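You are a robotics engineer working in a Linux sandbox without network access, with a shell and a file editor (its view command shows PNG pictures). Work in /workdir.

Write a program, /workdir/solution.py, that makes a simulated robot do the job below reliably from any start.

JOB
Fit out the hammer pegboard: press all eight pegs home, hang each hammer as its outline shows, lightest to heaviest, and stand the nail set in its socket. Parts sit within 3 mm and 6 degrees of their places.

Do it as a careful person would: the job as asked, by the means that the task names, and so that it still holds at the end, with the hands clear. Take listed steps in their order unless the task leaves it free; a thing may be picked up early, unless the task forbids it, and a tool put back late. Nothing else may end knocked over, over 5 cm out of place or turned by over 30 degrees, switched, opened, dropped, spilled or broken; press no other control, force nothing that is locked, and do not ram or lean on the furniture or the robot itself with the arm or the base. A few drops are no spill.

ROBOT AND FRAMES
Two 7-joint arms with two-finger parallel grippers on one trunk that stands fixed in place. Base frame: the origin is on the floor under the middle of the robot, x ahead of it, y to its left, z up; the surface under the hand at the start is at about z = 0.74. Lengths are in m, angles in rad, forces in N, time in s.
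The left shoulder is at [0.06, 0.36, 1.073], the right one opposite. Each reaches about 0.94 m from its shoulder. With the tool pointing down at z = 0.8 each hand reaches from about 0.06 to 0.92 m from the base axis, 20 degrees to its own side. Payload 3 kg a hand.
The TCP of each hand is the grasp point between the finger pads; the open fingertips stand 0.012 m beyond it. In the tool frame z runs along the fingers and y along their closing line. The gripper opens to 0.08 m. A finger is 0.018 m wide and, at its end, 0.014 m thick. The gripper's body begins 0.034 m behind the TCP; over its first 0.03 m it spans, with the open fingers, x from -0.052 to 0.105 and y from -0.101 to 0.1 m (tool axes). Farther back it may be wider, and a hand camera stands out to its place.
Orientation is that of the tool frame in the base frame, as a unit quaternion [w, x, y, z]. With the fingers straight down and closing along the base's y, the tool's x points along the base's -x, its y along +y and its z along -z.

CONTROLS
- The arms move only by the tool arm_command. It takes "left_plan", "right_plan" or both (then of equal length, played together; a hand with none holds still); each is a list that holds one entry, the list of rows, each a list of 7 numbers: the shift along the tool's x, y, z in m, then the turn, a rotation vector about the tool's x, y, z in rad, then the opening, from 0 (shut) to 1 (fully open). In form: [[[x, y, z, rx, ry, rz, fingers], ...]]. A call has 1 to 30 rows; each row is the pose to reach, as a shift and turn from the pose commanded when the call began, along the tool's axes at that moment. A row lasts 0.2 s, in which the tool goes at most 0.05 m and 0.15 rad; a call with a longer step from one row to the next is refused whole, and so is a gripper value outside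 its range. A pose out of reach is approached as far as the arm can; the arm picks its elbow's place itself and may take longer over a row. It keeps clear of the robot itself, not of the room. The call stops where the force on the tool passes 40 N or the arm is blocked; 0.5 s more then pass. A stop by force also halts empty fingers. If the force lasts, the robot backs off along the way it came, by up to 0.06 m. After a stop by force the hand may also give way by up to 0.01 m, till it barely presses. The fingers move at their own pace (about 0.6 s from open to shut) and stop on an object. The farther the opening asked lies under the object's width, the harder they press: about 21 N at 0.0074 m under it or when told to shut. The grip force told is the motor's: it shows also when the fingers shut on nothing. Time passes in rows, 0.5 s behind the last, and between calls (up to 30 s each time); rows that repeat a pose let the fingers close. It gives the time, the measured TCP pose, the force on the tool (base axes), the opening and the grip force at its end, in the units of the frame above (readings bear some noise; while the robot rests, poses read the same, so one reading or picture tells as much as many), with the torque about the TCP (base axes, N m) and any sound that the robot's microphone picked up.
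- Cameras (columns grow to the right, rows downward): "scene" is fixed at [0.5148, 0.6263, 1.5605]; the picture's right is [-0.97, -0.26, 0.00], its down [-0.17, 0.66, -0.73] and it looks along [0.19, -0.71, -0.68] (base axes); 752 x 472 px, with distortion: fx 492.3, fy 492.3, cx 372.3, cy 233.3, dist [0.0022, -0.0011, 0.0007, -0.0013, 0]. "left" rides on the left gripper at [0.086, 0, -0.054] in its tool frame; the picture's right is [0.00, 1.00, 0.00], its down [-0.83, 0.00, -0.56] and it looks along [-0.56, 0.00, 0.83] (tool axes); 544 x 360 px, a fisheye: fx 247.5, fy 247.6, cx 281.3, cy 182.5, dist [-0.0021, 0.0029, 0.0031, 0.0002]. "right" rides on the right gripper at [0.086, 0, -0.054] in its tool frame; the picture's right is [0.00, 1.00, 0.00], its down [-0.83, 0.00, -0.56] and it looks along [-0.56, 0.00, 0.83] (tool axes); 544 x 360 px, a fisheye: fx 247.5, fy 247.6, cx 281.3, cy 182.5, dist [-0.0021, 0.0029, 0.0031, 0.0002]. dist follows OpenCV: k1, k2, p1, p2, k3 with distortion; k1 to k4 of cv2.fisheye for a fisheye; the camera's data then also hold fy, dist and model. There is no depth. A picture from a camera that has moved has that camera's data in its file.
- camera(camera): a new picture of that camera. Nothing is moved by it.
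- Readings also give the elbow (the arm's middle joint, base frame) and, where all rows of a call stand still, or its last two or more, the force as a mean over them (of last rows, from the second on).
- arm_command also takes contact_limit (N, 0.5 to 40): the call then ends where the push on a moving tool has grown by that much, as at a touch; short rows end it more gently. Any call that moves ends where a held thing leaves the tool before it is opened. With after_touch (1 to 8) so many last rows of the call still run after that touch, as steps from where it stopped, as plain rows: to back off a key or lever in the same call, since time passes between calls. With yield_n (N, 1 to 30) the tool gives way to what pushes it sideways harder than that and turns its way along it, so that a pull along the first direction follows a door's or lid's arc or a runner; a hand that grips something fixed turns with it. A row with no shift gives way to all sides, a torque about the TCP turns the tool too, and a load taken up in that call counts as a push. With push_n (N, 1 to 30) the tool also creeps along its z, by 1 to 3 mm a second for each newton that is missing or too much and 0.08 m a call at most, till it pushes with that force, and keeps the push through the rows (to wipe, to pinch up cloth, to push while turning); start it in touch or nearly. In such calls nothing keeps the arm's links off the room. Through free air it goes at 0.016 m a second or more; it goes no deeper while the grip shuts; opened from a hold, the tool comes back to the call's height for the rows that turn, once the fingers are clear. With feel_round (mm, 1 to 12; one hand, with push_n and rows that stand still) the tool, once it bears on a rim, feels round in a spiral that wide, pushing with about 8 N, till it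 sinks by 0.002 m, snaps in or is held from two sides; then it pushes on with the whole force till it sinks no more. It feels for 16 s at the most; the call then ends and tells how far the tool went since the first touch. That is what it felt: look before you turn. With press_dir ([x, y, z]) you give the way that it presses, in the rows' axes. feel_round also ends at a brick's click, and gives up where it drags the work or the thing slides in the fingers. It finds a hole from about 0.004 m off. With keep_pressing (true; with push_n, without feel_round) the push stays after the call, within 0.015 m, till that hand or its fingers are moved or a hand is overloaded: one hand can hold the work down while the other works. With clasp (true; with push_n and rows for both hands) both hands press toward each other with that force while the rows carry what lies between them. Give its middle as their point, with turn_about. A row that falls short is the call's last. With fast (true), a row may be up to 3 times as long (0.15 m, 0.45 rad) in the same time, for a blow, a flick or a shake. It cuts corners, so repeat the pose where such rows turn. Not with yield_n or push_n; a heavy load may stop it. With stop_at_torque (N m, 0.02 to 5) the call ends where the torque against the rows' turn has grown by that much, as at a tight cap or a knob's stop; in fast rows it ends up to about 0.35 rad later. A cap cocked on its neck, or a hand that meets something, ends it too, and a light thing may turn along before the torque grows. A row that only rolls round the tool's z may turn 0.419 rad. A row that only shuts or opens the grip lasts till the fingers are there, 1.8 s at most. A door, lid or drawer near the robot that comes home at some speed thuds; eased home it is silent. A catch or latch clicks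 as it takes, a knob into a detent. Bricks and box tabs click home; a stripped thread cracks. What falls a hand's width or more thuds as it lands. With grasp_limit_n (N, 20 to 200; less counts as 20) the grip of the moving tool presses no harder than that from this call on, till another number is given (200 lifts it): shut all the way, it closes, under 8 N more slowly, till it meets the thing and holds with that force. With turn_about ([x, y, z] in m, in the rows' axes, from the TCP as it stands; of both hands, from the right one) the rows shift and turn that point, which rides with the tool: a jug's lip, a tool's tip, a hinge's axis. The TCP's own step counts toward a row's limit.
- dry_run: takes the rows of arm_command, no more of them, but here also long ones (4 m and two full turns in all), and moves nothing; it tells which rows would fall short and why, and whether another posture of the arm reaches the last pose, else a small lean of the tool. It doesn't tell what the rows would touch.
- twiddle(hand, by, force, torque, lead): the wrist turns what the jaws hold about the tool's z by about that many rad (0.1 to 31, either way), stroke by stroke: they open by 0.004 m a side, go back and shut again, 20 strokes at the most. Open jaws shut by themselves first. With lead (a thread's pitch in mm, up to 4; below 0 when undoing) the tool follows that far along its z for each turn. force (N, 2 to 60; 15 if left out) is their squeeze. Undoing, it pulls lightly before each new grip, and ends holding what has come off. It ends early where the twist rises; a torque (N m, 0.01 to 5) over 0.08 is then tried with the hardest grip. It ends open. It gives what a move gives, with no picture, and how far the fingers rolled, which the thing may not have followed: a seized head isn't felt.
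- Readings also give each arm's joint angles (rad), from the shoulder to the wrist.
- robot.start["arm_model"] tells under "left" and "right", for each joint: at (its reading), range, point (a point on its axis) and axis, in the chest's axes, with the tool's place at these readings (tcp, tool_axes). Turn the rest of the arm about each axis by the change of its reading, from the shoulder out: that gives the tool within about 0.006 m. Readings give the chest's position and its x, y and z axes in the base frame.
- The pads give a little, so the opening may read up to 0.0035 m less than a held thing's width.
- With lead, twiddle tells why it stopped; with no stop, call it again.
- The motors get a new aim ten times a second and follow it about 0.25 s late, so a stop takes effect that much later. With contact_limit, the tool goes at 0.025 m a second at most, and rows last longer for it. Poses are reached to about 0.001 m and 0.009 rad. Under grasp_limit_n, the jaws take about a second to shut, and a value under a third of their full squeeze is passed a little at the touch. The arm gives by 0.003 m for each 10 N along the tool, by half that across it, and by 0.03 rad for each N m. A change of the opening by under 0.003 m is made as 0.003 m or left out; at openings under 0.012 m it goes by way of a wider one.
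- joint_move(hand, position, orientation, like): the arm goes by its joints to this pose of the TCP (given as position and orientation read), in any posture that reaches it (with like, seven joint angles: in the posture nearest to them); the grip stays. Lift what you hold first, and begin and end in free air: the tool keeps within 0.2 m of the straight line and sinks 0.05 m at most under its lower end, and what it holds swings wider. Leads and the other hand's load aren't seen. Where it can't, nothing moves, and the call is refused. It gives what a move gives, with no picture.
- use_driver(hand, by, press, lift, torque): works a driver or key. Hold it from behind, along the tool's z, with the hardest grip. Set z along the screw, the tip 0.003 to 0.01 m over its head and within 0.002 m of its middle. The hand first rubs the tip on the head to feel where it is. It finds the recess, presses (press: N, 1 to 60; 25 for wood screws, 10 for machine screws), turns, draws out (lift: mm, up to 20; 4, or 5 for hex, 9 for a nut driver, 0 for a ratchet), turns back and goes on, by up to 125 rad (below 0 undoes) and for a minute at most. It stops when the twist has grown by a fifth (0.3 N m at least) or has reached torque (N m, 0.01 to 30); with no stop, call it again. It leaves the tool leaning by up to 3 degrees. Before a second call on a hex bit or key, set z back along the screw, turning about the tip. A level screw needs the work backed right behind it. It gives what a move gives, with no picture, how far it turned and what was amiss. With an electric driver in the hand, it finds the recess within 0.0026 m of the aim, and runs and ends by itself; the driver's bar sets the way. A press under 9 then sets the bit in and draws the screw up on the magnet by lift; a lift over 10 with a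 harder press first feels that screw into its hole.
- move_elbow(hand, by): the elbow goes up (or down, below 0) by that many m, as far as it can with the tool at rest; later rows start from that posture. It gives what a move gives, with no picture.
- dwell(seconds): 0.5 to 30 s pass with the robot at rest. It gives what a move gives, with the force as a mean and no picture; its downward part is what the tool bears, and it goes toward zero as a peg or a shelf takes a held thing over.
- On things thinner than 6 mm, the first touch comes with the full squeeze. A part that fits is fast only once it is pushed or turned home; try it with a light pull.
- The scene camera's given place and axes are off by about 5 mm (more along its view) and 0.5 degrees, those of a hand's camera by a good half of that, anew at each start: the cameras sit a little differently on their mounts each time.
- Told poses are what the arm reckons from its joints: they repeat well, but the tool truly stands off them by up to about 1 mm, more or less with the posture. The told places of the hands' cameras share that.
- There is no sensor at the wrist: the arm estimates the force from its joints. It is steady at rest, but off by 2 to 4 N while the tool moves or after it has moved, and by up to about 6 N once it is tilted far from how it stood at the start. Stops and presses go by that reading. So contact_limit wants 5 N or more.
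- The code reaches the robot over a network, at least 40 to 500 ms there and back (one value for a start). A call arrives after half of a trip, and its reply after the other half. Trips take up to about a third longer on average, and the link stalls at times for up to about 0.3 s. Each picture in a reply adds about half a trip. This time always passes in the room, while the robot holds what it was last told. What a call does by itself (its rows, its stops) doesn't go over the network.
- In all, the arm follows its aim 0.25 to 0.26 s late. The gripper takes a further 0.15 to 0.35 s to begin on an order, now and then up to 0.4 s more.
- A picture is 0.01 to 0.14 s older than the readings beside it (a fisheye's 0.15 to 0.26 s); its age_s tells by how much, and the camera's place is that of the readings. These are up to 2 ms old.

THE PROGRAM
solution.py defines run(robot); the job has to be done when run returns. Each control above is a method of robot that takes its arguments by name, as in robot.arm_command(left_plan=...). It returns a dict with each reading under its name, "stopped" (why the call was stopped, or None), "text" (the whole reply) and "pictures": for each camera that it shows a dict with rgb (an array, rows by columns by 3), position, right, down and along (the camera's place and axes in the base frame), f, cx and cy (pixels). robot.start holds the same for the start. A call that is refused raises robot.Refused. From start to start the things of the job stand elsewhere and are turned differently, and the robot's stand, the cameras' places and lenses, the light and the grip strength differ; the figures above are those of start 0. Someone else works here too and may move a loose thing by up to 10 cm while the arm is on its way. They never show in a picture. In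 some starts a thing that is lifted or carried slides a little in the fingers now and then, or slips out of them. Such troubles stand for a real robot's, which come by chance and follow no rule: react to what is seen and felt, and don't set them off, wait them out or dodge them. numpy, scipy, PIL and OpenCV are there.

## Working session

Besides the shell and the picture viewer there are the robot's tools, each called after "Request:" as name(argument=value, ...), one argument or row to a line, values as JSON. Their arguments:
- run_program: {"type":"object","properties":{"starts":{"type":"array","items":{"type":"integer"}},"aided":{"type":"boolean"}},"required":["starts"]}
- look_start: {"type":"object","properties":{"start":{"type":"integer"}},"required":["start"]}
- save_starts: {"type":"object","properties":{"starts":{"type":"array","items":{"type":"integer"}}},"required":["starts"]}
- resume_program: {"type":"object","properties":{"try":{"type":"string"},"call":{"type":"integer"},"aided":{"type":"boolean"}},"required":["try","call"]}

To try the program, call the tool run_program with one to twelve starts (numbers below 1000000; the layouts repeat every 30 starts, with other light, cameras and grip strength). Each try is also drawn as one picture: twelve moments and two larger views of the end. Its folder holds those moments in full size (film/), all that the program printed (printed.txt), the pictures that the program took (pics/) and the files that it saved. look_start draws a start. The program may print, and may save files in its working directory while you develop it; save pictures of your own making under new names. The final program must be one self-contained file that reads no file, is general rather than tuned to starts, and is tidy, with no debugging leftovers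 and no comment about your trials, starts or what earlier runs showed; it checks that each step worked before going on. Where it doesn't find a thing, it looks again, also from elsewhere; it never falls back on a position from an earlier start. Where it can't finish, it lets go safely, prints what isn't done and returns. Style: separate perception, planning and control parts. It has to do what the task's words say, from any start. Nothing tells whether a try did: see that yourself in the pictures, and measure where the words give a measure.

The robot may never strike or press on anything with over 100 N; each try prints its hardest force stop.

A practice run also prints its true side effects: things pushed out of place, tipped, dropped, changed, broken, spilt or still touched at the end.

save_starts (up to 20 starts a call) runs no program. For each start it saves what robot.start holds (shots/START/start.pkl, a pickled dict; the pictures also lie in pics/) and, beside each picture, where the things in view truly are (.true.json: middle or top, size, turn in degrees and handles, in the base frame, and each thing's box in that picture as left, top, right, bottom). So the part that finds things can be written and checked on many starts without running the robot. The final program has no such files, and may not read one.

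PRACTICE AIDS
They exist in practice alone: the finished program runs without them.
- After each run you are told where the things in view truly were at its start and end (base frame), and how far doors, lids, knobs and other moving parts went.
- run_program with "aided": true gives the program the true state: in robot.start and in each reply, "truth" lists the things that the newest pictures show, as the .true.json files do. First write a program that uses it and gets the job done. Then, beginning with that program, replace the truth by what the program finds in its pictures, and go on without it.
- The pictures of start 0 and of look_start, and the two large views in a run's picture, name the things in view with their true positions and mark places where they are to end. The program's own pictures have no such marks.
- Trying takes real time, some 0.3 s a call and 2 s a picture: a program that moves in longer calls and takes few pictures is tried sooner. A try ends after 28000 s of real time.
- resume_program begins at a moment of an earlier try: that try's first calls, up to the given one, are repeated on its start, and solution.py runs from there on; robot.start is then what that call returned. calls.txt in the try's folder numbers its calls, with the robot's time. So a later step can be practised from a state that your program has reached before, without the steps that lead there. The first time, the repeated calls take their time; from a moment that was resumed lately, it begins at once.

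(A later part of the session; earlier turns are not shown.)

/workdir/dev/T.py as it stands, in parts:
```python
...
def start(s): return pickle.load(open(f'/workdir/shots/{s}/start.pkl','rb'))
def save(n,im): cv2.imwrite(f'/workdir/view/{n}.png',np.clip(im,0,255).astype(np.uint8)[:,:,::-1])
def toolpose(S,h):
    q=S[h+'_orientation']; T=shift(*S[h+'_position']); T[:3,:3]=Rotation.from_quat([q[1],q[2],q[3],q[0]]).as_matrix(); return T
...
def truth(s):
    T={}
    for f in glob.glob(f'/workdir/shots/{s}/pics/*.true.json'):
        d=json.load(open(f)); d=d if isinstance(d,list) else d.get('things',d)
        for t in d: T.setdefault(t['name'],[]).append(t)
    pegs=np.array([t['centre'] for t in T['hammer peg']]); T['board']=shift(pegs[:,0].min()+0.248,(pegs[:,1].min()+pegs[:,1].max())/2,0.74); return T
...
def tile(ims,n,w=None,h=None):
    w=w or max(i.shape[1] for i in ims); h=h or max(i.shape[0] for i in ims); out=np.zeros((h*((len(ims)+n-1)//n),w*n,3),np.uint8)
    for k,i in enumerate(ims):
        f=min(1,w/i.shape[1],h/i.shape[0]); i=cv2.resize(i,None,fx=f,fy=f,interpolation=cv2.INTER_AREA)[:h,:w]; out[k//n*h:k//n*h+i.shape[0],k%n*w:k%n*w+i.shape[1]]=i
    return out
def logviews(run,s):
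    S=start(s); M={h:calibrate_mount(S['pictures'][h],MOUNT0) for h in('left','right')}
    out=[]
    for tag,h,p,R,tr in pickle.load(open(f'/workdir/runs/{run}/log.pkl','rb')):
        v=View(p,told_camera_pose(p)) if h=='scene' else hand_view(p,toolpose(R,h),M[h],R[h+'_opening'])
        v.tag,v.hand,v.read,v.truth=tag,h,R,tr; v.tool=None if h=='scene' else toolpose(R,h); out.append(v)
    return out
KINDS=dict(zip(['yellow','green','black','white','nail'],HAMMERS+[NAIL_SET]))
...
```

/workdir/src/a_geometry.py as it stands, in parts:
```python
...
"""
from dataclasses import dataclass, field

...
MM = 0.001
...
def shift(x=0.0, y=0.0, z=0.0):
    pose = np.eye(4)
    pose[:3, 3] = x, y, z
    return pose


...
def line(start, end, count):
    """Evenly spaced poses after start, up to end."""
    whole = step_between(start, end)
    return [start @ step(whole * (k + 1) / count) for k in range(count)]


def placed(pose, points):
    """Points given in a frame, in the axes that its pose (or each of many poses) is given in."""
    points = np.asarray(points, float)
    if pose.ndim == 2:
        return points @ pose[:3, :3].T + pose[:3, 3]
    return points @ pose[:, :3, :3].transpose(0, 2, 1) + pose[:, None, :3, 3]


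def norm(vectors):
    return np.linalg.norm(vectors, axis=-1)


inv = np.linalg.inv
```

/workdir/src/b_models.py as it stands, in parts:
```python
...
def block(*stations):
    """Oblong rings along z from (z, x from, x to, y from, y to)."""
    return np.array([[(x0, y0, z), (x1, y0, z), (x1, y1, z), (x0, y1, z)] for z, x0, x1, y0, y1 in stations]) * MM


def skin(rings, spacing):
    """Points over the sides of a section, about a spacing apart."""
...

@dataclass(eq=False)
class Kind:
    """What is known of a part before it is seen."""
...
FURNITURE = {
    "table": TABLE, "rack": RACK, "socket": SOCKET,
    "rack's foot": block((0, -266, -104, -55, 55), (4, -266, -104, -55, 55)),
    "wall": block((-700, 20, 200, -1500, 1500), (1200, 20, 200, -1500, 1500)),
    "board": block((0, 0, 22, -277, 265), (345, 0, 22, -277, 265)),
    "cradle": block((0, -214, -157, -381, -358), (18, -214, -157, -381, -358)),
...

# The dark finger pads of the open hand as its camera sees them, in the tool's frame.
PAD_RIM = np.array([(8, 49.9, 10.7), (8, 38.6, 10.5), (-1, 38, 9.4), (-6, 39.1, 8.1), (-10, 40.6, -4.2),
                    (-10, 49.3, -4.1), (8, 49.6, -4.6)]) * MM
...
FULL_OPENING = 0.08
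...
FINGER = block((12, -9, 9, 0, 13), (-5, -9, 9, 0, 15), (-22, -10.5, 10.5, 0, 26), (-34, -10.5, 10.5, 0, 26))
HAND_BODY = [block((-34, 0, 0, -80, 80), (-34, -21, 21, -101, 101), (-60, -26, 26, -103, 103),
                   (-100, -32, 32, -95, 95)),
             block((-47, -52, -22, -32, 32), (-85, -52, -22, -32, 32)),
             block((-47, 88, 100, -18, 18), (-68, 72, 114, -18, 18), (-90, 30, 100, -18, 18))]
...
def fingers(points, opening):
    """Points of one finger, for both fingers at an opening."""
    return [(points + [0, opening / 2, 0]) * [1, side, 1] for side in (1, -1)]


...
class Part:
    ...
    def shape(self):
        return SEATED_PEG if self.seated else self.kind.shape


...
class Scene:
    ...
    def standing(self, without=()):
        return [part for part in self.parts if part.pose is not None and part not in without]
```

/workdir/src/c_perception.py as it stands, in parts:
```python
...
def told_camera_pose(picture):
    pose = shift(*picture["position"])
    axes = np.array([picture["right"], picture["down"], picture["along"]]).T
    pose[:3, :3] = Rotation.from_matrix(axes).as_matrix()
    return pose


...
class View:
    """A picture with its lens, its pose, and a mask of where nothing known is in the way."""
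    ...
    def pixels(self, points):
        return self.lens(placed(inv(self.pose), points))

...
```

View /workdir/start0/pics/000_scene.png

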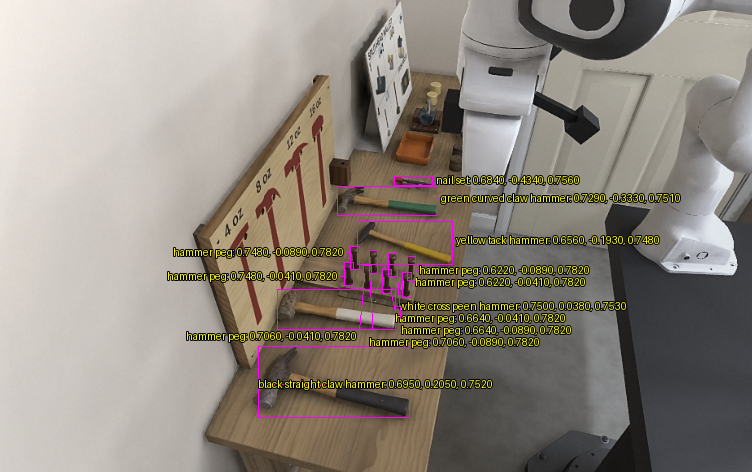

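```bash
cd /workdir; for f in e3 e4 e6 e7; do echo "== $f"; cat dev/$f.py; done; cat runs/006_start0/printed.txt | cut -c1-260 | head -50
```

```text
== e3
rng=np.random.default_rng(0)
def best(K,p,R,flip,n=40):
    s=rng.uniform(K.low,K.high,(n,7)); s[:,0]=rng.uniform(0,1.2,n); s[:,1]=rng.uniform(0.2,1.2,n); s[:,2]=-s[:,0]*0.6; s[:,3]=1.6; s[:,4]=-2.4 if flip else 0; s[:,5]=0.7
    q,ok=K.solve(np.tile(p,(n,1)),np.tile(R,(n,1,1)),s,steps=40)
    _,_,P,A=K.forward(q); ok&=(P[:,3,2]>1.05)&(q[:,1]>-0.5)&((q[:,4]<-1.5) if flip else (np.abs(q[:,4])<1.2))
    q=q[ok]; return q[K.margin(q).min(1).argmax()]
def near(rep,name,p):
    c=[t for t in rep['truth'] if name in t['name']]
    if not c: return None
    t=min(c,key=lambda t:np.linalg.norm(np.array(t['centre'])-p)); return t['centre'],t['yaw'],t['tilt'],t['foot_top_z']
def peg(b,K,h,xy,hole,r1,r2,tau=0.0,d=0.026,probe=False):
    T=rot([0,tau,0]); R=DOWN@rz(r1)@T; P=np.array([*xy,0.818-d])
    b.jm(h,P+[0,0,0.1],R,best(K,P+[0,0,0.1],R,False))
    b.move(h,P+[0,0,0.05],R,grip=0.34); b.pic(h,'prepick')
    b.move(h,P,R,step=0.015); b.move(h,P,R,grip=0,hold=5,tag='shut'); b.pic(h,'gripped')
    b.move(h,P+[0,0,0.03],R,step=0.01); b.move(h,(0.62,P[1],1.0),R); b.pic(h,'held')
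    R=pitch(np.pi/2)@rz(r2)@T; H=np.array(hole); X=np.array([1.,0,0]); L=0.072-d
    b.jm(h,H-X*0.2,R,best(K,H-X*0.2,R,True)); b.pic(h,'far')
    b.move(h,H-X*(L+0.008),R); rep=b.pic(h,'pre'); print(near(rep,'peg',H))
    rep=b.move(h,H-X*(L-0.02),R,step=0.002,contact_limit=6,tag='touch'); print(near(b.pic(h,'touch'),'peg',H))
    p,_=b.pose(h)
    rep=b.r.arm_command(**{h+'_plan':[[[0,0,0,0,0,0,0]]*3]},push_n=15,feel_round=5,press_dir=[float(v) for v in T.T@[0,0,1]]); b.note('feel',h,rep); print(rep['text'][:300].split('\nleft')[0], '...',rep['text'][-400:])
    print(near(b.pic(h,'felt'),'peg',H))
    for k in range(6):
        rep=b.r.arm_command(**{h+'_plan':[[[*map(float,T.T@[0,0,0.003]),0,0,0,0]]]}); b.note('push',h,rep); print(near(rep,'peg',H) if rep.get('truth') else '',[l for l in rep['text'].split('\n') if 'sound' in l or 'click' in l])
        if rep['stopped'] or rep[h+'_wrist_force'][0]<-28: break
    print(near(b.pic(h,'pushed'),'peg',H))
    p,_=b.pose(h)
    b.move(h,p-X*0.002,R,grip=0.33,hold=3); b.move(h,p-X*0.06,R,step=0.015); print(near(b.pic(h,'released'),'peg',H))
    b.move(h,H-X*0.2,R)
def run(robot):
    b=Bot(robot); K={h:Kinematics(robot.start['arm_model'][h],np.array(robot.start['chest position'])) for h in('left','right')}
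    b.move('left',(0.35,0.5,1.2),DOWN)
    h='right'
    peg(b,K[h],h,(0.622,-0.089),(0.869,-0.1425,1.009),0.8,0.0)
    peg(b,K[h],h,(0.622,-0.041),(0.869,-0.094,1.003),0.8,0.8)
    peg(b,K[h],h,(0.664,-0.089),(0.869,-0.265,0.993),0.8,0.0,tau=-0.2)
    b.dump()
== e4
rng=np.random.default_rng(0)
def thing(rep,name):
    c=[t for t in rep['truth'] if name in t['name']]
    return c[0] if c else None
def show(rep,name):
    t=thing(rep,name); print('   ',t and (t['centre'],t['yaw'],t['tilt'],t['foot_top_z']))
def run(robot):
    b=Bot(robot); h='left'; last=robot.start
    b.move('right',(0.35,-0.5,1.2),DOWN)
    for name,L,off,tests in [('white',0.24,-0.002,[(0.07,None),(0.07,60),(0.07,200),(0.055,200),(0.09,200)]),('black',0.258,-0.002,[(0.07,200),(0.09,200)]),]:
      for s,lim in tests:
        t=thing(b.pic('scene'),name); a=np.radians(t['yaw']+90); u=np.array([np.cos(a),np.sin(a),0]); v=np.array([-u[1],u[0],0])
        P=np.array(t['centre'])+u*(L/2-s)-v*off; P[2]=0.7565
        R=rz(a)@pitch(0.2); print('TEST',name,s,lim)
        b.move(h,P+[0,0,0.1],R,grip=0.6); b.move(h,P,R,step=0.02)
        b.move(h,P,R,grip=0,hold=9,tag='shut',**({'grasp_limit_n':lim} if lim else {})); show(b.pic(h,'shut'),name)
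        b.move(h,P+[0,0,0.04],R,step=0.005,hold=3,tag='lift'); show(b.pic(h,'lift'),name)
        rep=robot.dwell(seconds=5); b.note('dwell',h,rep); show(b.pic(h,'lift'),name)
        b.move(h,P+[0,0,0.001],R,step=0.005); b.move(h,P+[0,0,0.001],R,grip=0.6,hold=3); b.move(h,P+[0,0,0.1],R)
    b.dump()
== e6
import io,contextlib
rng=np.random.default_rng(0)
def thing(rep,name):
    c=[t for t in rep['truth'] if name in t['name']]
    return c[0] if c else None
def show(b,h,name,tag):
    t=thing(b.pic(h,name+' '+tag),name); print('>>',tag,t and (t['centre'],t['yaw'],t['tilt']),b.last[h+'_position'],b.last[h+'_opening'],b.last[h+'_gripper_force'],b.last[h+'_wrist_force'],b.last[h+'_joint angles'])
def best(K,p,R,n=40):
    s=np.array([0,0.9,0.2,1.7,-1.7,0.3,-1.4])+rng.normal(0,0.2,(n,7))
    q,ok=K.solve(np.tile(p,(n,1)),np.tile(R,(n,1,1)),s,steps=40); q=q[ok]; return q[K.margin(q).min(1).argmax()]
def run(robot):
    b=Bot(robot); K={h:Kinematics(robot.start['arm_model'][h],np.array(robot.start['chest position'])) for h in('left','right')}
    for h,name,L,off,tests in [('left','white',0.24,-0.002,[0.05,0.06,0.072]),('left','black',0.258,-0.002,[0.06,0.072]),('right','green',0.25,0,[0.072]),('right','yellow',0.225,0.0035,[0.072])]:
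      first=True
      for s in tests:
        t=thing(b.pic('scene'),name); a=np.radians(t['yaw']+90); u=np.array([np.cos(a),np.sin(a),0]); v=np.array([-u[1],u[0],0])
        P=np.array(t['centre'])+u*(L/2-s)-v*off; P[2]=0.7565
        R=rz(a)@pitch(0.47)@rz(np.pi); print('>> TEST',name,s,t['centre'],t['yaw'],t['tilt'])
        if first:
            if name=='green': b.move('left',(0.4,0.5,1.15),b.pose('left')[1])
            p0=np.array([0.62,P[1],1.05]); q=best(K[h],p0,R); print('>> like',q); b.jm(h,p0,R,q); print('>> got',b.last[h+'_joint angles']); b.pic(h,name+' high')
            b.move(h,P+[-0.03,0,0.14],R); b.pic(h,name+' mid'); first=False
        b.move(h,P+[0,0,0.06],R,grip=0.6); b.pic(h,name+' pre'); b.move(h,P,R,step=0.01,contact_limit=8)
        b.move(h,P,R,grip=0,hold=7,tag='shut'); show(b,h,name,'shut')
        b.move(h,P+[0,0,0.03],R,step=0.005,hold=3,tag='lift'); show(b,h,name,'lift')
        rep=robot.dwell(seconds=5); b.note('dwell',h,rep); show(b,h,name,'dwell')
        b.move(h,P+[0,0,0.001],R,step=0.005); b.move(h,P+[0,0,0.001],R,grip=0.6,hold=3); b.move(h,P+[0,0,0.1],R)
    b.dump(); print(' '*1500)
== e7
import io,contextlib
rng=np.random.default_rng(0)
def thing(rep,name):
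    c=[t for t in rep['truth'] if name in t['name']]
    return c[0] if c else None
def show(b,h,name,tag):
    t=thing(b.pic(h,name+' '+tag),name); print('>>',tag,t and (t['centre'],t['yaw'],t['tilt']),b.last[h+'_position'],b.last[h+'_opening'],b.last[h+'_gripper_force'],b.last[h+'_wrist_force'],b.last[h+'_joint angles'])
def best(K,p,R,n=40):
    s=np.array([0,0.9,0.2,1.7,-1.7,0.3,-1.4])+rng.normal(0,0.2,(n,7))
    q,ok=K.solve(np.tile(p,(n,1)),np.tile(R,(n,1,1)),s,steps=40); q=q[ok]; return q[K.margin(q).min(1).argmax()]
def run(robot):
    b=Bot(robot); K={h:Kinematics(robot.start['arm_model'][h],np.array(robot.start['chest position'])) for h in('left','right')}
    for h,name,L,off,tests in [('left','black',0.258,-0.002,[0.06,0.066,0.072]),('left','white',0.24,-0.002,[0.06,0.066,0.072]),('right','green',0.25,0,[0.066]),('right','yellow',0.225,0.0035,[0.066])]:
      first=True
      for s in tests:
        t=thing(b.pic('scene'),name); a=np.radians(t['yaw']+90); u=np.array([np.cos(a),np.sin(a),0]); v=np.array([-u[1],u[0],0])
        P=np.array(t['centre'])+u*(L/2-s)-v*off; P[2]=0.7565
        R=rz(a)@pitch(0.47)@rz(np.pi); print('>> TEST',name,s,t['centre'],t['yaw'],t['tilt'])
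        if first:
            if name=='green': b.move('left',(0.4,0.5,1.15),b.pose('left')[1])
            p0=np.array([0.62,P[1],1.05]); q=best(K[h],p0,R); print('>> like',q); b.jm(h,p0,R,q); print('>> got',b.last[h+'_joint angles']); b.pic(h,name+' high')
            b.move(h,P+[-0.03,0,0.14],R); b.pic(h,name+' mid'); first=False
        b.move(h,P+[0,0,0.06],R,grip=0.6); b.pic(h,name+' pre'); b.move(h,P,R,step=0.01,contact_limit=8)
        b.move(h,P,R,grip=0,hold=7,tag='shut'); show(b,h,name,'shut')
        b.move(h,P+[0,0,0.06],R,step=0.01,hold=3,tag='lift'); show(b,h,name,'lift')
        rep=robot.dwell(seconds=5); b.note('dwell',h,rep); show(b,h,name,'dwell')
        b.move(h,P+[0,0,0.001],R,step=0.005); b.move(h,P+[0,0,0.001],R,grip=0.6,hold=3); b.move(h,P+[0,0,0.1],R)
    b.dump(); print(' '*1500)
move       t=2.8 p=[0.3496 0.4999 1.1999] z=[ 0.002 -0.004 -1.   ] F=[-0.5, -0.4, 0.7] T=[0.14, -0.02, 0.0] o=0.08 g=0.1 q=[0.086, -0.826, -0.367, 2.407, -0.264, 1.525, -0.159] stop=None pics=[]
jm         t=5.5 p=[ 0.6215 -0.0887  0.8921] z=[-0.     0.004 -1.   ] F=[-0.1, 0.6, 0.9] T=[-0.05, -0.07, 0.07] o=0.08 g=0.1 q=[1.096, 0.574, -0.7, 1.913, 0.499, 0.833, 0.932] stop=None pics=[]
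move       t=6.7 p=[ 0.6227 -0.0894  0.8419] z=[-0.002 -0.004 -1.   ] F=[0.9, 0.7, 0.5] T=[-0.12, 0.15, 0.0] o=0.0276 g=0.0 q=[1.044, 0.665, -0.632, 1.902, 0.555, 0.757, 0.899] stop=None pics=[]
pic 0 prepick right
move       t=8.9 p=[ 0.6217 -0.0889  0.7915] z=[-0.002 -0.004 -1.   ] F=[0.3, 0.9, 0.4] T=[-0.03, 0.07, 0.07] o=0.0276 g=0.0 q=[0.991, 0.759, -0.559, 1.88, 0.613, 0.684, 0.866] stop=None pics=[]
shut       t=10.9 p=[ 0.6218 -0.0892  0.7926] z=[ 0.003  0.003 -1.   ] F=[0.8, -0.3, 0.9] T=[0.04, 0.06, -0.03] o=0.0096 g=20.7 q=[0.988, 0.752, -0.555, 1.887, 0.618, 0.675, 0.859] stop=None pics=[]
pic 1 gripped right
move       t=12.9 p=[ 0.6221 -0.089   0.8219] z=[ 0.003  0.003 -1.   ] F=[0.6, -0.2, -0.3] T=[0.12, 0.07, 0.03] o=0.0096 g=20.8 q=[1.014, 0.693, -0.59, 1.902, 0.576, 0.714, 0.883] stop=None pics=[]
move       t=14.8 p=[ 0.6211 -0.0884  1.0009] z=[-0.004 -0.    -1.   ] F=[1.8, 0.6, 0.5] T=[-0.11, 0.08, -0.04] o=0.0096 g=21.4 q=[1.152, 0.398, -0.778, 1.854, 0.325, 1.026, 1.033] stop=None pics=[]
pic 2 held right
refused it found no way there; nothing moved
pic 3 far right
move       t=20.2 p=[ 0.8145 -0.1428  1.0078] z=[ 1.     0.003 -0.   ] F=[1.4, -3.7, 3.3] T=[-0.02, 0.36, 0.44] o=0.0096 g=21.2 q=[1.234, 1.707, -1.511, 1.801, 0.185, -0.576, 1.517] stop=None pics=[]
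pic 4 pre right
([0.825, -0.144, 1.01], -90.0, 90, [0.997, 1.023])
touch      t=23.1 p=[ 0.8234 -0.1423  1.0091] z=[1.    0.003 0.   ] F=[1.2, -2.6, 2.7] T=[-0.07, 0.4, 0.27] o=0.0096 g=21.0 q=[1.197, 1.621, -1.424, 1.747, 0.286, -0.574, 1.319] stop=stopped in row 7 (right hand): the force on the tool changed by as much as wa
pic 5 touch right
([0.834, -0.144, 1.01], -90.0, 90, [0.998, 1.023])
feel       t=35.5 p=[ 0.8336 -0.1405  1.0031] z=[ 1.     0.001 -0.   ] F=[0.5, -3.0, 2.8] T=[-0.07, 0.59, 0.37] o=0.0096 g=21.6 q=[1.166, 1.625, -1.41, 1.691, 0.319, -0.557, 1.278] stop=stopped in row 3 (right hand): it sank and bears again, or is held from tw
t: 35.5 ... ]
right_elbow: [0.259, -0.1029, 1.043]
right joints allow a turn about the tool's z of: [0.873, -5.061]
the right tool went since the first touch: [0.0102, 0.0018, -0.0057]
chest position: [0.0002, -0.0, 1.073]
chest axes: [[1.0, 0.0, 0.0], [0.0, 1.0, 0.0], [0.0, 0.0, 1.0]]
stopped in row 3 (right hand): it sank and bears again, or is held from two sides; the commanded pose is now the measured one
pic 6 felt right
([0.842, -0.142, 1.005], -95.0, 93, [0.991, 1.02])
push       t=37.1 p=[ 0.8336 -0.1405  1.0031] z=[ 1.     0.001 -0.   ] F=[-8.4, -3.7, 2.7] T=[-0.06, 0.6, 0.31] o=0.0096 g=21.6 q=[1.164, 1.625, -1.41, 1.689, 0.323, -0.555, 1.278] stop=None pics=[]
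([0.842, -0.142, 1.005], -95.0, 93, [0.991, 1.02]) []
push       t=38.2 p=[ 0.834  -0.1403  1.0031] z=[1.    0.003 0.   ] F=[-16.7, -4.0, 3.0] T=[-0.06, 0.58, 0.28] o=0.0096 g=21.2 q=[1.162, 1.627, -1.41, 1.686, 0.323, -0.553, 1.276] stop=None pics=[]
([0.842, -0.142, 1.005], -95.0, 93, [0.991, 1.02]) []
push       t=39.2 p=[ 0.8371 -0.1403  1.0028] z=[1.    0.003 0.   ] F=[-15.2, -5.4, 4.0] T=[-0.07, 0.55, 0.4] o=0.0094 g=21.3 q=[1.154, 1.628, -1.412, 1.67, 0.326, -0.548, 1.274] stop=None pics=[]
([0.844, -0.142, 1.006], -94.0, 93, [0.992, 1.02]) []
push       t=40.2 p=[ 0.8407 -0.1404  1.0029] z=[1.    0.003 0.   ] F=[-12.6, -4.2, 4.3] T=[0.0, 0.57, 0.2] o=0.0094 g=21.4 q=[1.143, 1.63, -1.414, 1.655, 0.328, -0.541, 1.274] stop=None pics=[]
([0.846, -0.142, 1.006], -94.0, 92, [0.992, 1.02]) []
push       t=41.3 p=[ 0.843  -0.1405  1.003 ] z=[1.    0.003 0.   ] F=[-14.2, -4.1, 4.5] T=[0.01, 0.5, 0.1] o=0.0096 g=20.9 q=[1.134, 1.634, -1.415, 1.641, 0.332, -0.538, 1.272] stop=None pics=[]
([0.848, -0.142, 1.006], -94.0, 92, [0.992, 1.02]) []
push       t=42.3 p=[ 0.8454 -0.1405  1.0031] z=[1.    0.003 0.   ] F=[-17.3, -5.3, 4.3] T=[-0.03, 0.44, 0.21] o=0.0096 g=21.1 q=[1.127, 1.635, -1.417, 1.628, 0.333, -0.532, 1.271] stop=None pics=[]
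([0.848, -0.142, 1.007], -93.0, 91, [0.993, 1.02]) []
pic 7 pushed right
([0.848, -0.142, 1.007], -93.0, 91, [0.993, 1.02])
move       t=44.5 p=[ 0.8465 -0.1402  1.0031] z=[ 1.     0.001 -0.   ] F=[-9.5, -3.9, 4.7] T=[-0.03, 0.55, 0.33] o=0.0264 g=0.1 q=[1.126, 1.637, -1.419, 1.625, 0.335, -0.532, 1.271] stop=None pics=[]
move       t=46.4 p=[ 0.7969 -0.1409  1.0026] z=[ 1.    -0.014  0.   ] F=[1.6, -2.0, 3.5] T=[0.04, 0.46, 0.24] o=0.0264 g=0.1 q=[1.297, 1.723, -1.506, 1.874, 0.19, -0.571, 1.539] stop=None pics=[]
pic 8 released right
([0.848, -0.142, 1.007], -91.0, 91, [0.994, 1.02])
move       t=48.0 p=[ 0.7856 -0.1413  1.004 ] z=[ 1.    -0.025  0.   ] F=[1.7, -2.4, 3.0] T=[0.04, 0.26, 0.27] o=0.0264 g=0.1 q=[1.333, 1.716, -1.496, 1.922, 0.192, -0.572, 1.534] stop=None pics=[]
jm         t=51.0 p=[ 0.622  -0.0412  0.8917] z=[ 0.  0. -1.] F=[1.3, -0.5, 0.3] T=[0.01, 0.16, -0.02] o=0.0264 g=0.1 q=[1.11, 0.628, -0.665, 1.815, 0.494, 0.871, 1.007] stop=None pics=[]
move       t=52.3 p=[ 0.622  -0.0414  0.8426] z=[-0.004  0.002 -1.   ] F=[0.6, -0.9, 1.1] T=[0.05, 0.07, 0.02] o=0.0264 g=0.0 q=[1.066, 0.71, -0.606, 1.81, 0.55, 0.798, 0.984] stop=None pics=[]
pic 9 prepick right
```

```bash
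cd /workdir; python3 -c "
exec(open('dev/T.py').read())
S=start(0)
for h in ('left','right'):
    m=S['arm_model'][h]
    for k in m: print(h,k,np.array(m[k]))
for s in range(30):
    T=truth(s); b=T['board'][:3,3]
    print(s,b.round(3),' '.join('%s(%d,%d,%d)'%(n.split()[0],*((np.array(T[n][0]['centre'])-b)[:2]*1000),T[n][0]['yaw']+90) for n in T if 'hammer' in n and 'peg' not in n), start(s)['chest position'])
"
```

```text
left at [ 0.3527 -0.1826  0.095   1.8638  0.0169  1.4581  0.4444]
left range [[-2.8623  2.8623]
 [-1.7279  1.7279]
 [-2.8623  2.8623]
 [ 0.1047  3.0369]
 [-2.8623  2.8623]
 [-0.576   3.1241]
 [-3.6477  2.0769]]
left point [[0.06   0.36   0.    ]
 [0.06   0.36   0.    ]
 [0.0062 0.3798 0.3108]
 [0.0793 0.3446 0.3257]
 [0.4315 0.1753 0.365 ]
 [0.4315 0.1753 0.365 ]
 [0.5111 0.1375 0.2581]]
left axis [[ 0.      0.     -1.    ]
 [ 0.3455  0.9384  0.    ]
 [ 0.1704 -0.0627 -0.9834]
 [ 0.4315  0.902   0.0172]
 [-0.8974  0.4271  0.111 ]
 [ 0.4298  0.9029  0.0003]
 [-0.0014  0.0003  1.    ]]
left slides [False False False False False False False]
left tcp [0.5112 0.1374 0.1581]
left tool_axes [[-1.     -0.0001 -0.0014]
 [-0.0001  1.     -0.0003]
 [ 0.0014 -0.0003 -1.    ]]
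right at [ 0.1281 -0.2414  0.136   2.0881  0.0293  1.2931  0.2505]
right range [[-2.8623  2.8623]
 [-1.7279  1.7279]
 [-2.8623  2.8623]
 [ 0.1047  3.0369]
 [-2.8623  2.8623]
 [-0.576   3.1241]
 [-3.6477  2.0769]]
right point [[ 0.06   -0.36    0.    ]
 [ 0.06   -0.36    0.    ]
 [-0.0149 -0.3697  0.3068]
 [ 0.0624 -0.3484  0.3264]
 [ 0.4413 -0.2484  0.3003]
 [ 0.4413 -0.2484  0.3003]
 [ 0.5266 -0.2269  0.1933]]
right axis [[ 0.      0.      1.    ]
 [-0.1278  0.9918  0.    ]
 [-0.237  -0.0305  0.971 ]
 [-0.2572  0.9658 -0.0324]
 [ 0.9315  0.2389 -0.2744]
 [-0.2496  0.9684 -0.0042]
 [ 0.0008 -0.0042 -1.    ]]
right slides [False False False False False False False]
right tcp [ 0.5267 -0.2273  0.0933]
right tool_axes [[-1.     -0.0017 -0.0008]
 [-0.0017  1.     -0.0042]
 [ 0.0008 -0.0042 -1.    ]]
0 [ 0.87  -0.065  0.74 ] yellow(-213,-128,-12) green(-141,-268,3) black(-175,270,0) white(-120,103,5) [0.0001, -0.0, 1.073]
1 [ 0.87  -0.065  0.74 ] yellow(-206,-111,-10) green(-164,-253,-6) black(-194,283,11) white(-165,108,-12) [-0.0001, -0.0002, 1.073]
2 [ 0.87  -0.015  0.74 ] yellow(-190,-142,-3) green(-143,-278,3) black(-187,287,11) white(-166,126,4) [-0.0001, -0.0002, 1.073]
3 [ 0.87  -0.015  0.74 ] yellow(-204,-113,-7) green(-166,-255,-4) black(-195,249,-4) white(-214,113,2) [0.0, 0.0001, 1.0731]
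4 [0.87  0.035 0.74 ] yellow(-207,-111,-10) green(-167,-278,4) black(-190,298,-1) white(-126,132,-10) [0.0, 0.0002, 1.0732]
5 [ 0.87  -0.015  0.74 ] yellow(-166,-133,-7) green(-153,-261,-4) black(-201,299,6) white(-167,152,-8) [0.0002, -0.0, 1.073]
6 [ 0.87  -0.015  0.74 ] yellow(-169,-120,-6) green(-190,-295,2) black(-179,303,6) white(-161,126,-10) [0.0001, 0.0, 1.073]
7 [ 0.87  -0.015  0.74 ] yellow(-198,-128,5) green(-173,-268,10) black(-160,304,7) white(-177,113,-11) [0.0, 0.0, 1.0731]
8 [ 0.87  -0.015  0.74 ] yellow(-205,-143,10) green(-153,-283,-7) black(-156,276,0) white(-211,126,-2) [-0.0, 0.0001, 1.0731]
9 [ 0.87  -0.015  0.74 ] yellow(-160,-161,5) green(-182,-284,-2) black(-177,241,1) white(-156,109,8) [0.0001, 0.0, 1.0729]
10 [ 0.87  -0.015  0.74 ] yellow(-146,-147,-2) green(-165,-286,4) black(-177,294,-4) white(-203,127,9) [-0.0001, -0.0001, 1.073]
11 [ 0.87  -0.115  0.74 ] yellow(-203,-124,8) green(-174,-282,7) black(-182,287,6) white(-121,130,9) [-0.0, -0.0001, 1.0729]
12 [ 0.87  -0.065  0.74 ] yellow(-165,-120,-5) green(-179,-266,-11) black(-197,288,7) white(-172,124,-11) [0.0002, 0.0, 1.073]
13 [ 0.87  -0.015  0.74 ] yellow(-217,-141,-6) green(-175,-261,-2) black(-152,300,3) white(-185,124,17) [0.0002, -0.0001, 1.0731]
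14 [ 0.87  -0.015  0.74 ] yellow(-130,-133,0) green(-174,-284,6) black(-198,261,-1) white(-182,112,-9) [-0.0, 0.0, 1.0731]
15 [ 0.92  -0.115  0.74 ] yellow(-198,-113,-5) green(-186,-263,7) black(-187,286,-1) white(-192,123,18) [0.0, -0.0002, 1.073]
16 [0.92  0.085 0.74 ] yellow(-162,-121,3) green(-167,-267,8) black(-176,259,0) white(-189,115,5) [-0.0001, -0.0001, 1.073]
17 [ 0.92  -0.015  0.74 ] yellow(-203,-135,0) green(-175,-264,-10) black(-184,275,0) white(-174,138,8) [0.0002, 0.0001, 1.0732]
18 [0.92  0.085 0.74 ] yellow(-204,-128,0) green(-160,-258,-1) black(-188,314,0) white(-209,112,-8) [0.0002, 0.0001, 1.073]
19 [ 0.87  -0.015  0.74 ] yellow(-146,-131,-4) green(-151,-258,0) black(-189,281,1) white(-180,139,-7) [-0.0001, -0.0002, 1.0731]
20 [ 0.92  -0.015  0.74 ] yellow(-216,-146,-4) green(-159,-281,-8) black(-177,305,7) white(-208,140,10) [-0.0, 0.0001, 1.073]
21 [ 0.87  -0.015  0.74 ] yellow(-202,-136,-16) green(-208,-293,2) black(-168,296,0) white(-147,137,6) [-0.0, -0.0, 1.073]
22 [ 0.87  -0.015  0.74 ] yellow(-153,-131,4) green(-201,-296,1) black(-159,317,1) white(-136,149,7) [0.0001, 0.0001, 1.073]
23 [0.87  0.085 0.74 ] yellow(-205,-127,0) green(-184,-260,0) black(-157,299,10) white(-142,143,-5) [-0.0001, -0.0001, 1.0732]
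24 [ 0.92  -0.015  0.74 ] yellow(-213,-146,-5) green(-197,-263,-1) black(-165,278,-9) white(-209,104,0) [0.0, -0.0001, 1.073]
25 [ 0.87  -0.065  0.74 ] yellow(-184,-167,-2) green(-160,-285,-2) black(-165,275,5) white(-157,119,9) [-0.0, 0.0, 1.0731]
26 [ 0.87  -0.065  0.74 ] yellow(-182,-142,-7) green(-177,-270,0) black(-150,295,-4) white(-127,124,-8) [-0.0001, -0.0001, 1.0729]
27 [ 0.87  -0.015  0.74 ] yellow(-206,-135,-20) green(-182,-290,0) black(-150,284,-4) white(-211,131,10) [0.0, 0.0002, 1.0729]
28 [ 0.87  -0.015  0.74 ] yellow(-183,-128,4) green(-150,-246,-1) black(-181,290,1) white(-147,137,-10) [-0.0001, -0.0, 1.073]
29 [ 0.87  -0.015  0.74 ] yellow(-178,-146,9) green(-212,-284,0) black(-184,274,-1) white(-167,122,-6) [-0.0001, 0.0, 1.073]
```

```bash
cd /workdir; cat > src/d_planning.py <<'EOF'


# ======================================================================================
# Planning
# ======================================================================================

class Kinematics:
    """An arm's geometry. Its methods work on many postures at once."""

    NEARLY_STRAIGHT = 0.55
    BALL_RADII = np.array([75, 75, 80, 80, 80, 75, 60, 55, 55, 60, 58, 52, 52, 52, 52]) * MM

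    def __init__(self, model, chest):
        self.zero = np.array(model["at"])
        self.low, self.high = np.array(model["range"]).T
        self.low[3] = self.NEARLY_STRAIGHT
        self.points = np.add(model["point"], chest)
        self.axes = model["axis"] / norm(model["axis"])[:, None]
        self.tool = shift(*np.add(model["tcp"], chest))
        self.tool[:3, :3] = Rotation.from_matrix(np.transpose(model["tool_axes"])).as_matrix()
        self.seeds = np.random.default_rng(0).uniform([-0.6, -0.3, -1, 1, -2.6, 0, -3.3],
                                                      [1.4, 1.2, 1, 2.4, 2.6, 1.4, 1.8], (36, 7))

    def forward(self, postures):
        """The tool's poses, and a point and the direction of each joint's axis."""
        link = np.tile(np.eye(4), (len(postures), 1, 1))
        points, axes = [], []
        for point, axis, angles in zip(self.points, self.axes, (postures - self.zero).T[..., None, None]):
            points.append(link[:, :3] @ np.r_[point, 1])
            axes.append(link[:, :3, :3] @ axis)
            twist = np.zeros((4, 4))
            twist[:3, :3] = np.cross(np.eye(3), axis)
            twist[:3, 3] = np.cross(point, axis)
            link = link @ (np.eye(4) + np.sin(angles) * twist + (1 - np.cos(angles)) * (twist @ twist))
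        return link @ self.tool, np.stack(points, 1), np.stack(axes, 1)

    def balls(self, postures):
        """The middles of the balls that enclose the arm's links."""
        tools, points, axes = self.forward(postures)
        shoulder, elbow, wrist = points[:, 1], points[:, 3], points[:, 4]
        forearm, across = wrist - elbow, axes[:, 5]
        middles = [shoulder + share * (points[:, 2] - shoulder) for share in (0.4, 0.8)]
        middles += [elbow + side * axes[:, 3] for side in (-0.045, 0.045)]
        middles += [elbow + share * forearm + aside * across
                    for share, aside in ((0.25, 0), (0.45, 0.01), (0.62, 0.045), (0.8, 0.07), (1, 0.075), (1, 0))]
        middles += [(wrist + placed(tools, [(0, 0, -0.207)])[:, 0]) / 2]
        return np.concatenate([np.stack(middles, 1), placed(tools, np.outer([-0.12, -0.16, -0.2, -0.245], [0, 0, 1]))], 1)

    def margin(self, postures):
        return np.minimum(postures - self.low, self.high - postures)

    def solve(self, goals, postures, steps, ease=0.0, turn_weight=0.3):
        """Postures near the given ones that put the tool at the goals, and which of them do.

        ease draws the joints away from their limits on the way.
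        """
        for count in range(steps, -1, -1):
            tools, points, axes = self.forward(postures)
            spin = np.cross(tools[:, :3, :3], goals[:, :3, :3], axis=1).sum(2) / 2
            angle = np.arctan2(norm(spin), ((tools[:, :3, :3] * goals[:, :3, :3]).sum((1, 2)) - 1) / 2)
            error = np.c_[(goals - tools)[:, :3, 3], spin * (turn_weight * angle / (norm(spin) + 1e-12))[:, None]]
            if count == 0:
                return postures, norm(error) < MM
            effect = np.concatenate([np.cross(axes, tools[:, None, :3, 3] - points), turn_weight * axes], 2)
            jacobian = effect.transpose(0, 2, 1)
            drift = ease * (count > 5) * (np.exp(4 * (self.low - postures)) - np.exp(4 * (postures - self.high)))
            missing = error[..., None] - jacobian @ drift[..., None]
            change = drift + (effect @ np.linalg.solve(jacobian @ effect + 1e-5 * np.eye(6), missing))[..., 0]
            change *= np.minimum(1, 0.4 / (np.abs(change).max(1, keepdims=True) + 1e-9))
            postures = np.clip(postures + change, self.low, self.high)


class Room:
    """What a moving arm has to keep clear of, as blocks whose edges along z may be rounded."""

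    HORIZON = 0.04
    GIVE_OF_TOPS = 3 * MM    # fingertips and parts come close to the table and the rack on purpose

    def __init__(self, scene, without=()):
        self.blocks = []
        for name, rings in FURNITURE.items():
            self.add(scene.board @ shift(z=-self.GIVE_OF_TOPS * (name in TOPS)), rings)
        self.add(np.eye(4), ROBOT_STAND)
        for part in scene.standing(without):
            for paint, rings in part.shape.sections:
                self.add(part.pose, rings, rounded=paint != "steel")

    def add(self, pose, rings, rounded=False):
        low, high = rings.min((0, 1)), rings.max((0, 1))
        half, frame = (high - low) / 2, pose @ shift(*(low + high) / 2)
        extent = np.abs(frame[:3, :3]) @ half
        self.blocks.append((inv(frame), half, rounded * half[:2].min(), frame[:3, 3] - extent, frame[:3, 3] + extent))

    def add_arm(self, kinematics, posture):
        tool = kinematics.forward(posture[None])[0][0]
        for middle, radius in zip(kinematics.balls(posture[None])[0], kinematics.BALL_RADII):
            self.add(shift(*middle), np.array([[[-radius] * 3, [radius] * 3]]), rounded=True)
        self.add(tool, hand_points(FULL_OPENING)[None])
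        self.add(shift(*kinematics.points[0]), ARM_BASE, rounded=True)

    def gaps(self, points, radii=0.0):
        """The least gap of each row of points or balls, up to the horizon."""
        def outside(excess):
            return norm(np.maximum(excess, 0)) + np.minimum(excess.max(1), 0)

        flat = points.reshape(-1, 3)
        columns, reach = flat.T.copy(), self.HORIZON + np.max(radii)
        least, most = columns.min(1) - reach, columns.max(1) + reach
        gaps = np.full(len(flat), reach)
        for to_block, half, corner, low, high in self.blocks:
            if (low < most).all() and (high > least).all():
                near = np.flatnonzero(((columns > low[:, None] - reach) & (columns < high[:, None] + reach)).all(0))
                excess = np.abs(placed(to_block, flat[near])) - half
                sideways = outside(excess[:, :2] + corner) - corner
                gaps[near] = np.minimum(gaps[near], outside(np.c_[sideways, excess[:, 2]]))
        return np.minimum((gaps.reshape(points.shape[:-1]) - radii).min(-1), self.HORIZON)

    def gap_along(self, poses, points):
        dense = poses[:1] + [pose for start, end in zip(poses, poses[1:])
                             for pose in line(start, end, 1 + int(distance(start, end) / 0.007))]
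        return self.gaps(placed(np.array(dense), points)).min()


@dataclass
class Passage:
    """Poses that the tool goes through in straight lines."""
    poses: list
    opening: float
    part: Part = None
    grasp: np.ndarray = None    # the tool in the part's frame
    carried: slice = None       # the poses between which the part has to stay clear as well
    cost: float = 0.0
    posture: np.ndarray = None  # to begin in


class Planner:
    """Chooses passages and routes for one arm in the room as it stands."""

    LEAST_MARGIN = 0.06
    LEAST_GAP = 1.5 * MM
    TRAVEL_GAP = 0.025
    STRIDE = 0.7
    DETOURS = [(0, 0, 0), (-0.04, 0, 0.04), (-0.1, 0, 0.06), (0, 0, 0.15), (-0.15, 0, 0.15), (-0.2, 0, 0.03),
               (-0.15, 0, 0.3), (-0.28, 0, 0.2)]

    def __init__(self, kinematics, posture, room):
        self.kinematics, self.posture, self.room = kinematics, posture, room

    def ranked(self, passages, onward=None):
        """Yields the passages that the arm can take, the best first; onward is the posture that it needs next."""
        waiting = sorted(self._with_postures(passages, onward), key=lambda passage: passage.cost)
        checked = []
        while waiting or checked:
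            if checked and (not waiting or checked[0].cost <= waiting[0].cost):
                yield checked.pop(0)
                continue
            passage = waiting.pop(0)
            gap = self.room.gap_along(passage.poses, hand_points(passage.opening))
            if passage.carried and gap > self.LEAST_GAP:
                load = placed(inv(passage.grasp), passage.part.kind.skin)
                gap = min(gap, self.room.gap_along(passage.poses[passage.carried], load))
            if gap > self.LEAST_GAP:
                passage.cost += 3 * np.exp(-gap / (2 * MM))
                checked = sorted(checked + [passage], key=lambda passage: passage.cost)

    def best(self, passages, onward=None):
        return next(self.ranked(passages, onward), None)

    def _with_postures(self, passages, onward):
        """Copies of the passages that are in reach, each with its best posture and the cost of that."""
        if not passages:
            return []
        arm = self.kinematics
        seeds = np.vstack([self.posture, self.posture if onward is None else onward, arm.seeds])
        goals = np.array([passage.poses for passage in passages])
        owner = np.arange(len(passages)).repeat(len(seeds))
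        first, reached = arm.solve(goals[owner, 0], np.tile(seeds, (len(passages), 1)), 24, ease=0.6)
        last, cost = first, np.zeros(len(first))
        for index in range(goals.shape[1]):
            owner, first, last, cost = owner[reached], first[reached], last[reached], cost[reached]
            if not len(owner):
                return []
            before, (last, reached) = last, arm.solve(goals[owner, index], last, 5)
            margin, gap = arm.margin(last).min(1), self.room.gaps(arm.balls(last), arm.BALL_RADII)
            reached &= (margin > self.LEAST_MARGIN) & (gap > 0.01) & (np.abs(last - before).max(1) < 0.7)
            cost = np.maximum(cost, 2 * np.exp(-margin / 0.15) + 2 * np.exp(-gap / 0.012))
        cost += 0.08 * norm(first - self.posture) + (0 if onward is None else 0.08 * norm(last - onward))
        cost += 2 * np.maximum(0, arm.points[1, 2] + 0.1 - arm.forward(first)[1][:, 3, 2])
        best = {owner[k]: k for k in np.argsort(-cost) if reached[k]}
        return [replace(passages[index], posture=first[k], cost=passages[index].cost + cost[k])
                for index, k in best.items()]

    def route(self, goal, points):
        """Postures that lead to a goal posture with these points of the tool's frame kept clear, or None."""
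        arm = self.kinematics
        shares = np.linspace(0, 1, 25)[:, None]
        blend = self.posture + shares * (goal - self.posture)
        ends = arm.forward(blend[[0, -1]])[0][:, :3, 3]
        best, best_slack = None, -0.4 * self.TRAVEL_GAP
        for detour in self.DETOURS:
            aims = np.tile(np.eye(4), (len(shares), 1, 1))
            aims[:, :3, 3] = ends[0] + shares * (ends[1] - ends[0]) + np.sin(np.pi * shares) * detour
            curve = np.vstack([blend[0], arm.solve(aims, blend, 10, turn_weight=0)[0][1:-1], blend[-1]])
            curve[1:-1] = np.clip(curve[1:-1], arm.low + self.LEAST_MARGIN, arm.high - self.LEAST_MARGIN)
            gone = np.r_[0, np.cumsum(np.abs(np.diff(curve, axis=0)).max(1))]
            legs = max(int(gone[-1] / self.STRIDE) + 1, 3 if any(detour) else 1)
            stops = curve[np.searchsorted(gone, np.linspace(0, gone[-1], legs + 1)[1:-1])]
            stops = np.vstack([self.posture, stops, goal])
            slack = self._slack(stops, points)
            if slack > best_slack:
                best, best_slack = stops[1:], slack
            if slack > -MM:
                break
        return best

    def _slack(self, stops, points):
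        """By how much the way through these postures keeps the travel gap, which narrows toward tight ends."""
        arm = self.kinematics
        dense = np.vstack([np.linspace(a, b, 3 + int(np.abs(b - a).max() / 0.04)) for a, b in zip(stops, stops[1:])])
        spots = placed(arm.forward(dense)[0], points)
        gaps = np.minimum(self.room.gaps(spots), self.room.gaps(arm.balls(dense), arm.BALL_RADII))
        wanted = [gaps[end] + 0.15 * norm(spots - spots[end]).max(1) for end in (0, -1)]
        wanted = np.minimum(np.minimum(*wanted), self.TRAVEL_GAP)
        return (gaps - wanted).min() if gaps.min() > min(gaps[0], gaps[-1], 0.01) - 2 * MM else -np.inf
EOF
python3 - <<'EOF'
import re
p='/workdir/src/a_geometry.py'; s=open(p).read()
s=s.replace("from dataclasses import dataclass, field","from dataclasses import dataclass, replace")
s=s.replace('''inv = np.linalg.inv''','''def distance(pose, other):
    return norm(pose[:3, 3] - other[:3, 3])


inv = np.linalg.inv''')
open(p,'w').write(s)
p='/workdir/src/b_models.py'; s=open(p).read()
s=s.replace('''
# The dark finger pads''','''TOPS = ("table", "rack", "rack's foot", "cradle")
ROBOT_STAND = block((0, -400, 250, -650, 650), (750, -400, 250, -650, 650))
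ARM_BASE = block((-340, -90, 90, -90, 90), (90, -90, 90, -90, 90))

# The dark finger pads''')
s=s.replace('''@dataclass(eq=False)
class Part:''','''FINGER_SKIN = skin(FINGER, 6 * MM)
BODY_SKIN = np.vstack([skin(rings, 11 * MM) for rings in HAND_BODY])


def hand_points(opening):
    return np.vstack([BODY_SKIN] + fingers(FINGER_SKIN, opening))


@dataclass(eq=False)
class Part:''')
open(p,'w').write(s)
EOF
cat > dev/q1.py <<'EOF'
exec(open('/workdir/dev/T.py').read())
print(len(BODY_SKIN),len(FINGER_SKIN),[len(k.skin) for k in KINDS.values()])
S=start(0); K={h:Kinematics(S['arm_model'][h],S['chest position']) for h in('left','right')}
v=View(S['pictures']['scene'],told_camera_pose(S['pictures']['scene']))
def ray(u,z):
    d=v.pose[:3,:3]@np.r_[(np.array(u)-v.centre)/v.focus,1]; return v.pose[:3,3]+d*(z-v.pose[2,3])/d[2]
print(ray((610,208),0.74),ray((655,470),0.74),ray((690,255),0.74))
ims=[]
def draw(v,R):
    im=v.rgb.astype(np.uint8).copy()
    for h in K:
        q=np.array([R[h+'_joint angles']]); B=K[h].balls(q)[0]
        print(h,(K[h].forward(q)[0][0]-toolpose(R,h))[:3,3]*1000)
        for b,r in zip(B,K[h].BALL_RADII):
            d=placed(inv(v.pose),b)[2]
            if d>0.1: cv2.circle(im,tuple(np.int32(v.pixels(b))),int(v.focus[0]*r/d),(0,255,255),1)
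        for u in v.pixels(placed(toolpose(R,h),hand_points(R[h+'_opening']))): cv2.circle(im,tuple(np.int32(u)),0,(255,0,0),-1)
    return im
ims.append(draw(v,S))
for run,s in (('009_start23',23),('010_start13',13)):
    L=[w for w in logviews(run,s) if w.hand=='scene']
    ims+=[draw(w,w.read) for w in (L[2],L[-1])]
save('a',tile(ims[:4],2))
EOF
python3 dev/q1.py
```

```text
714 174 [862, 1181, 1294, 1058, 150]
[ 0.1708 -0.4778  0.74  ] [0.1566 0.1983 0.74  ] [ 0.0047 -0.3452  0.74  ]
left [0.3585 0.0565 0.2455]
right [ 0.5149 -0.1908  0.1586]
left [ 0.1029 -0.0492  0.6014]
right [ 0.1033 -0.2929 -0.2942]
left [-0.724   0.3179 -0.4158]
right [-0.0937  0.0134  0.5502]
left [-0.0733  1.1594 -0.9118]
right [ 0.3779  0.0859 -0.4631]
left [-0.2215 -0.6777 -0.4492]
right [-0.4599 -0.5226 -0.5469]
```

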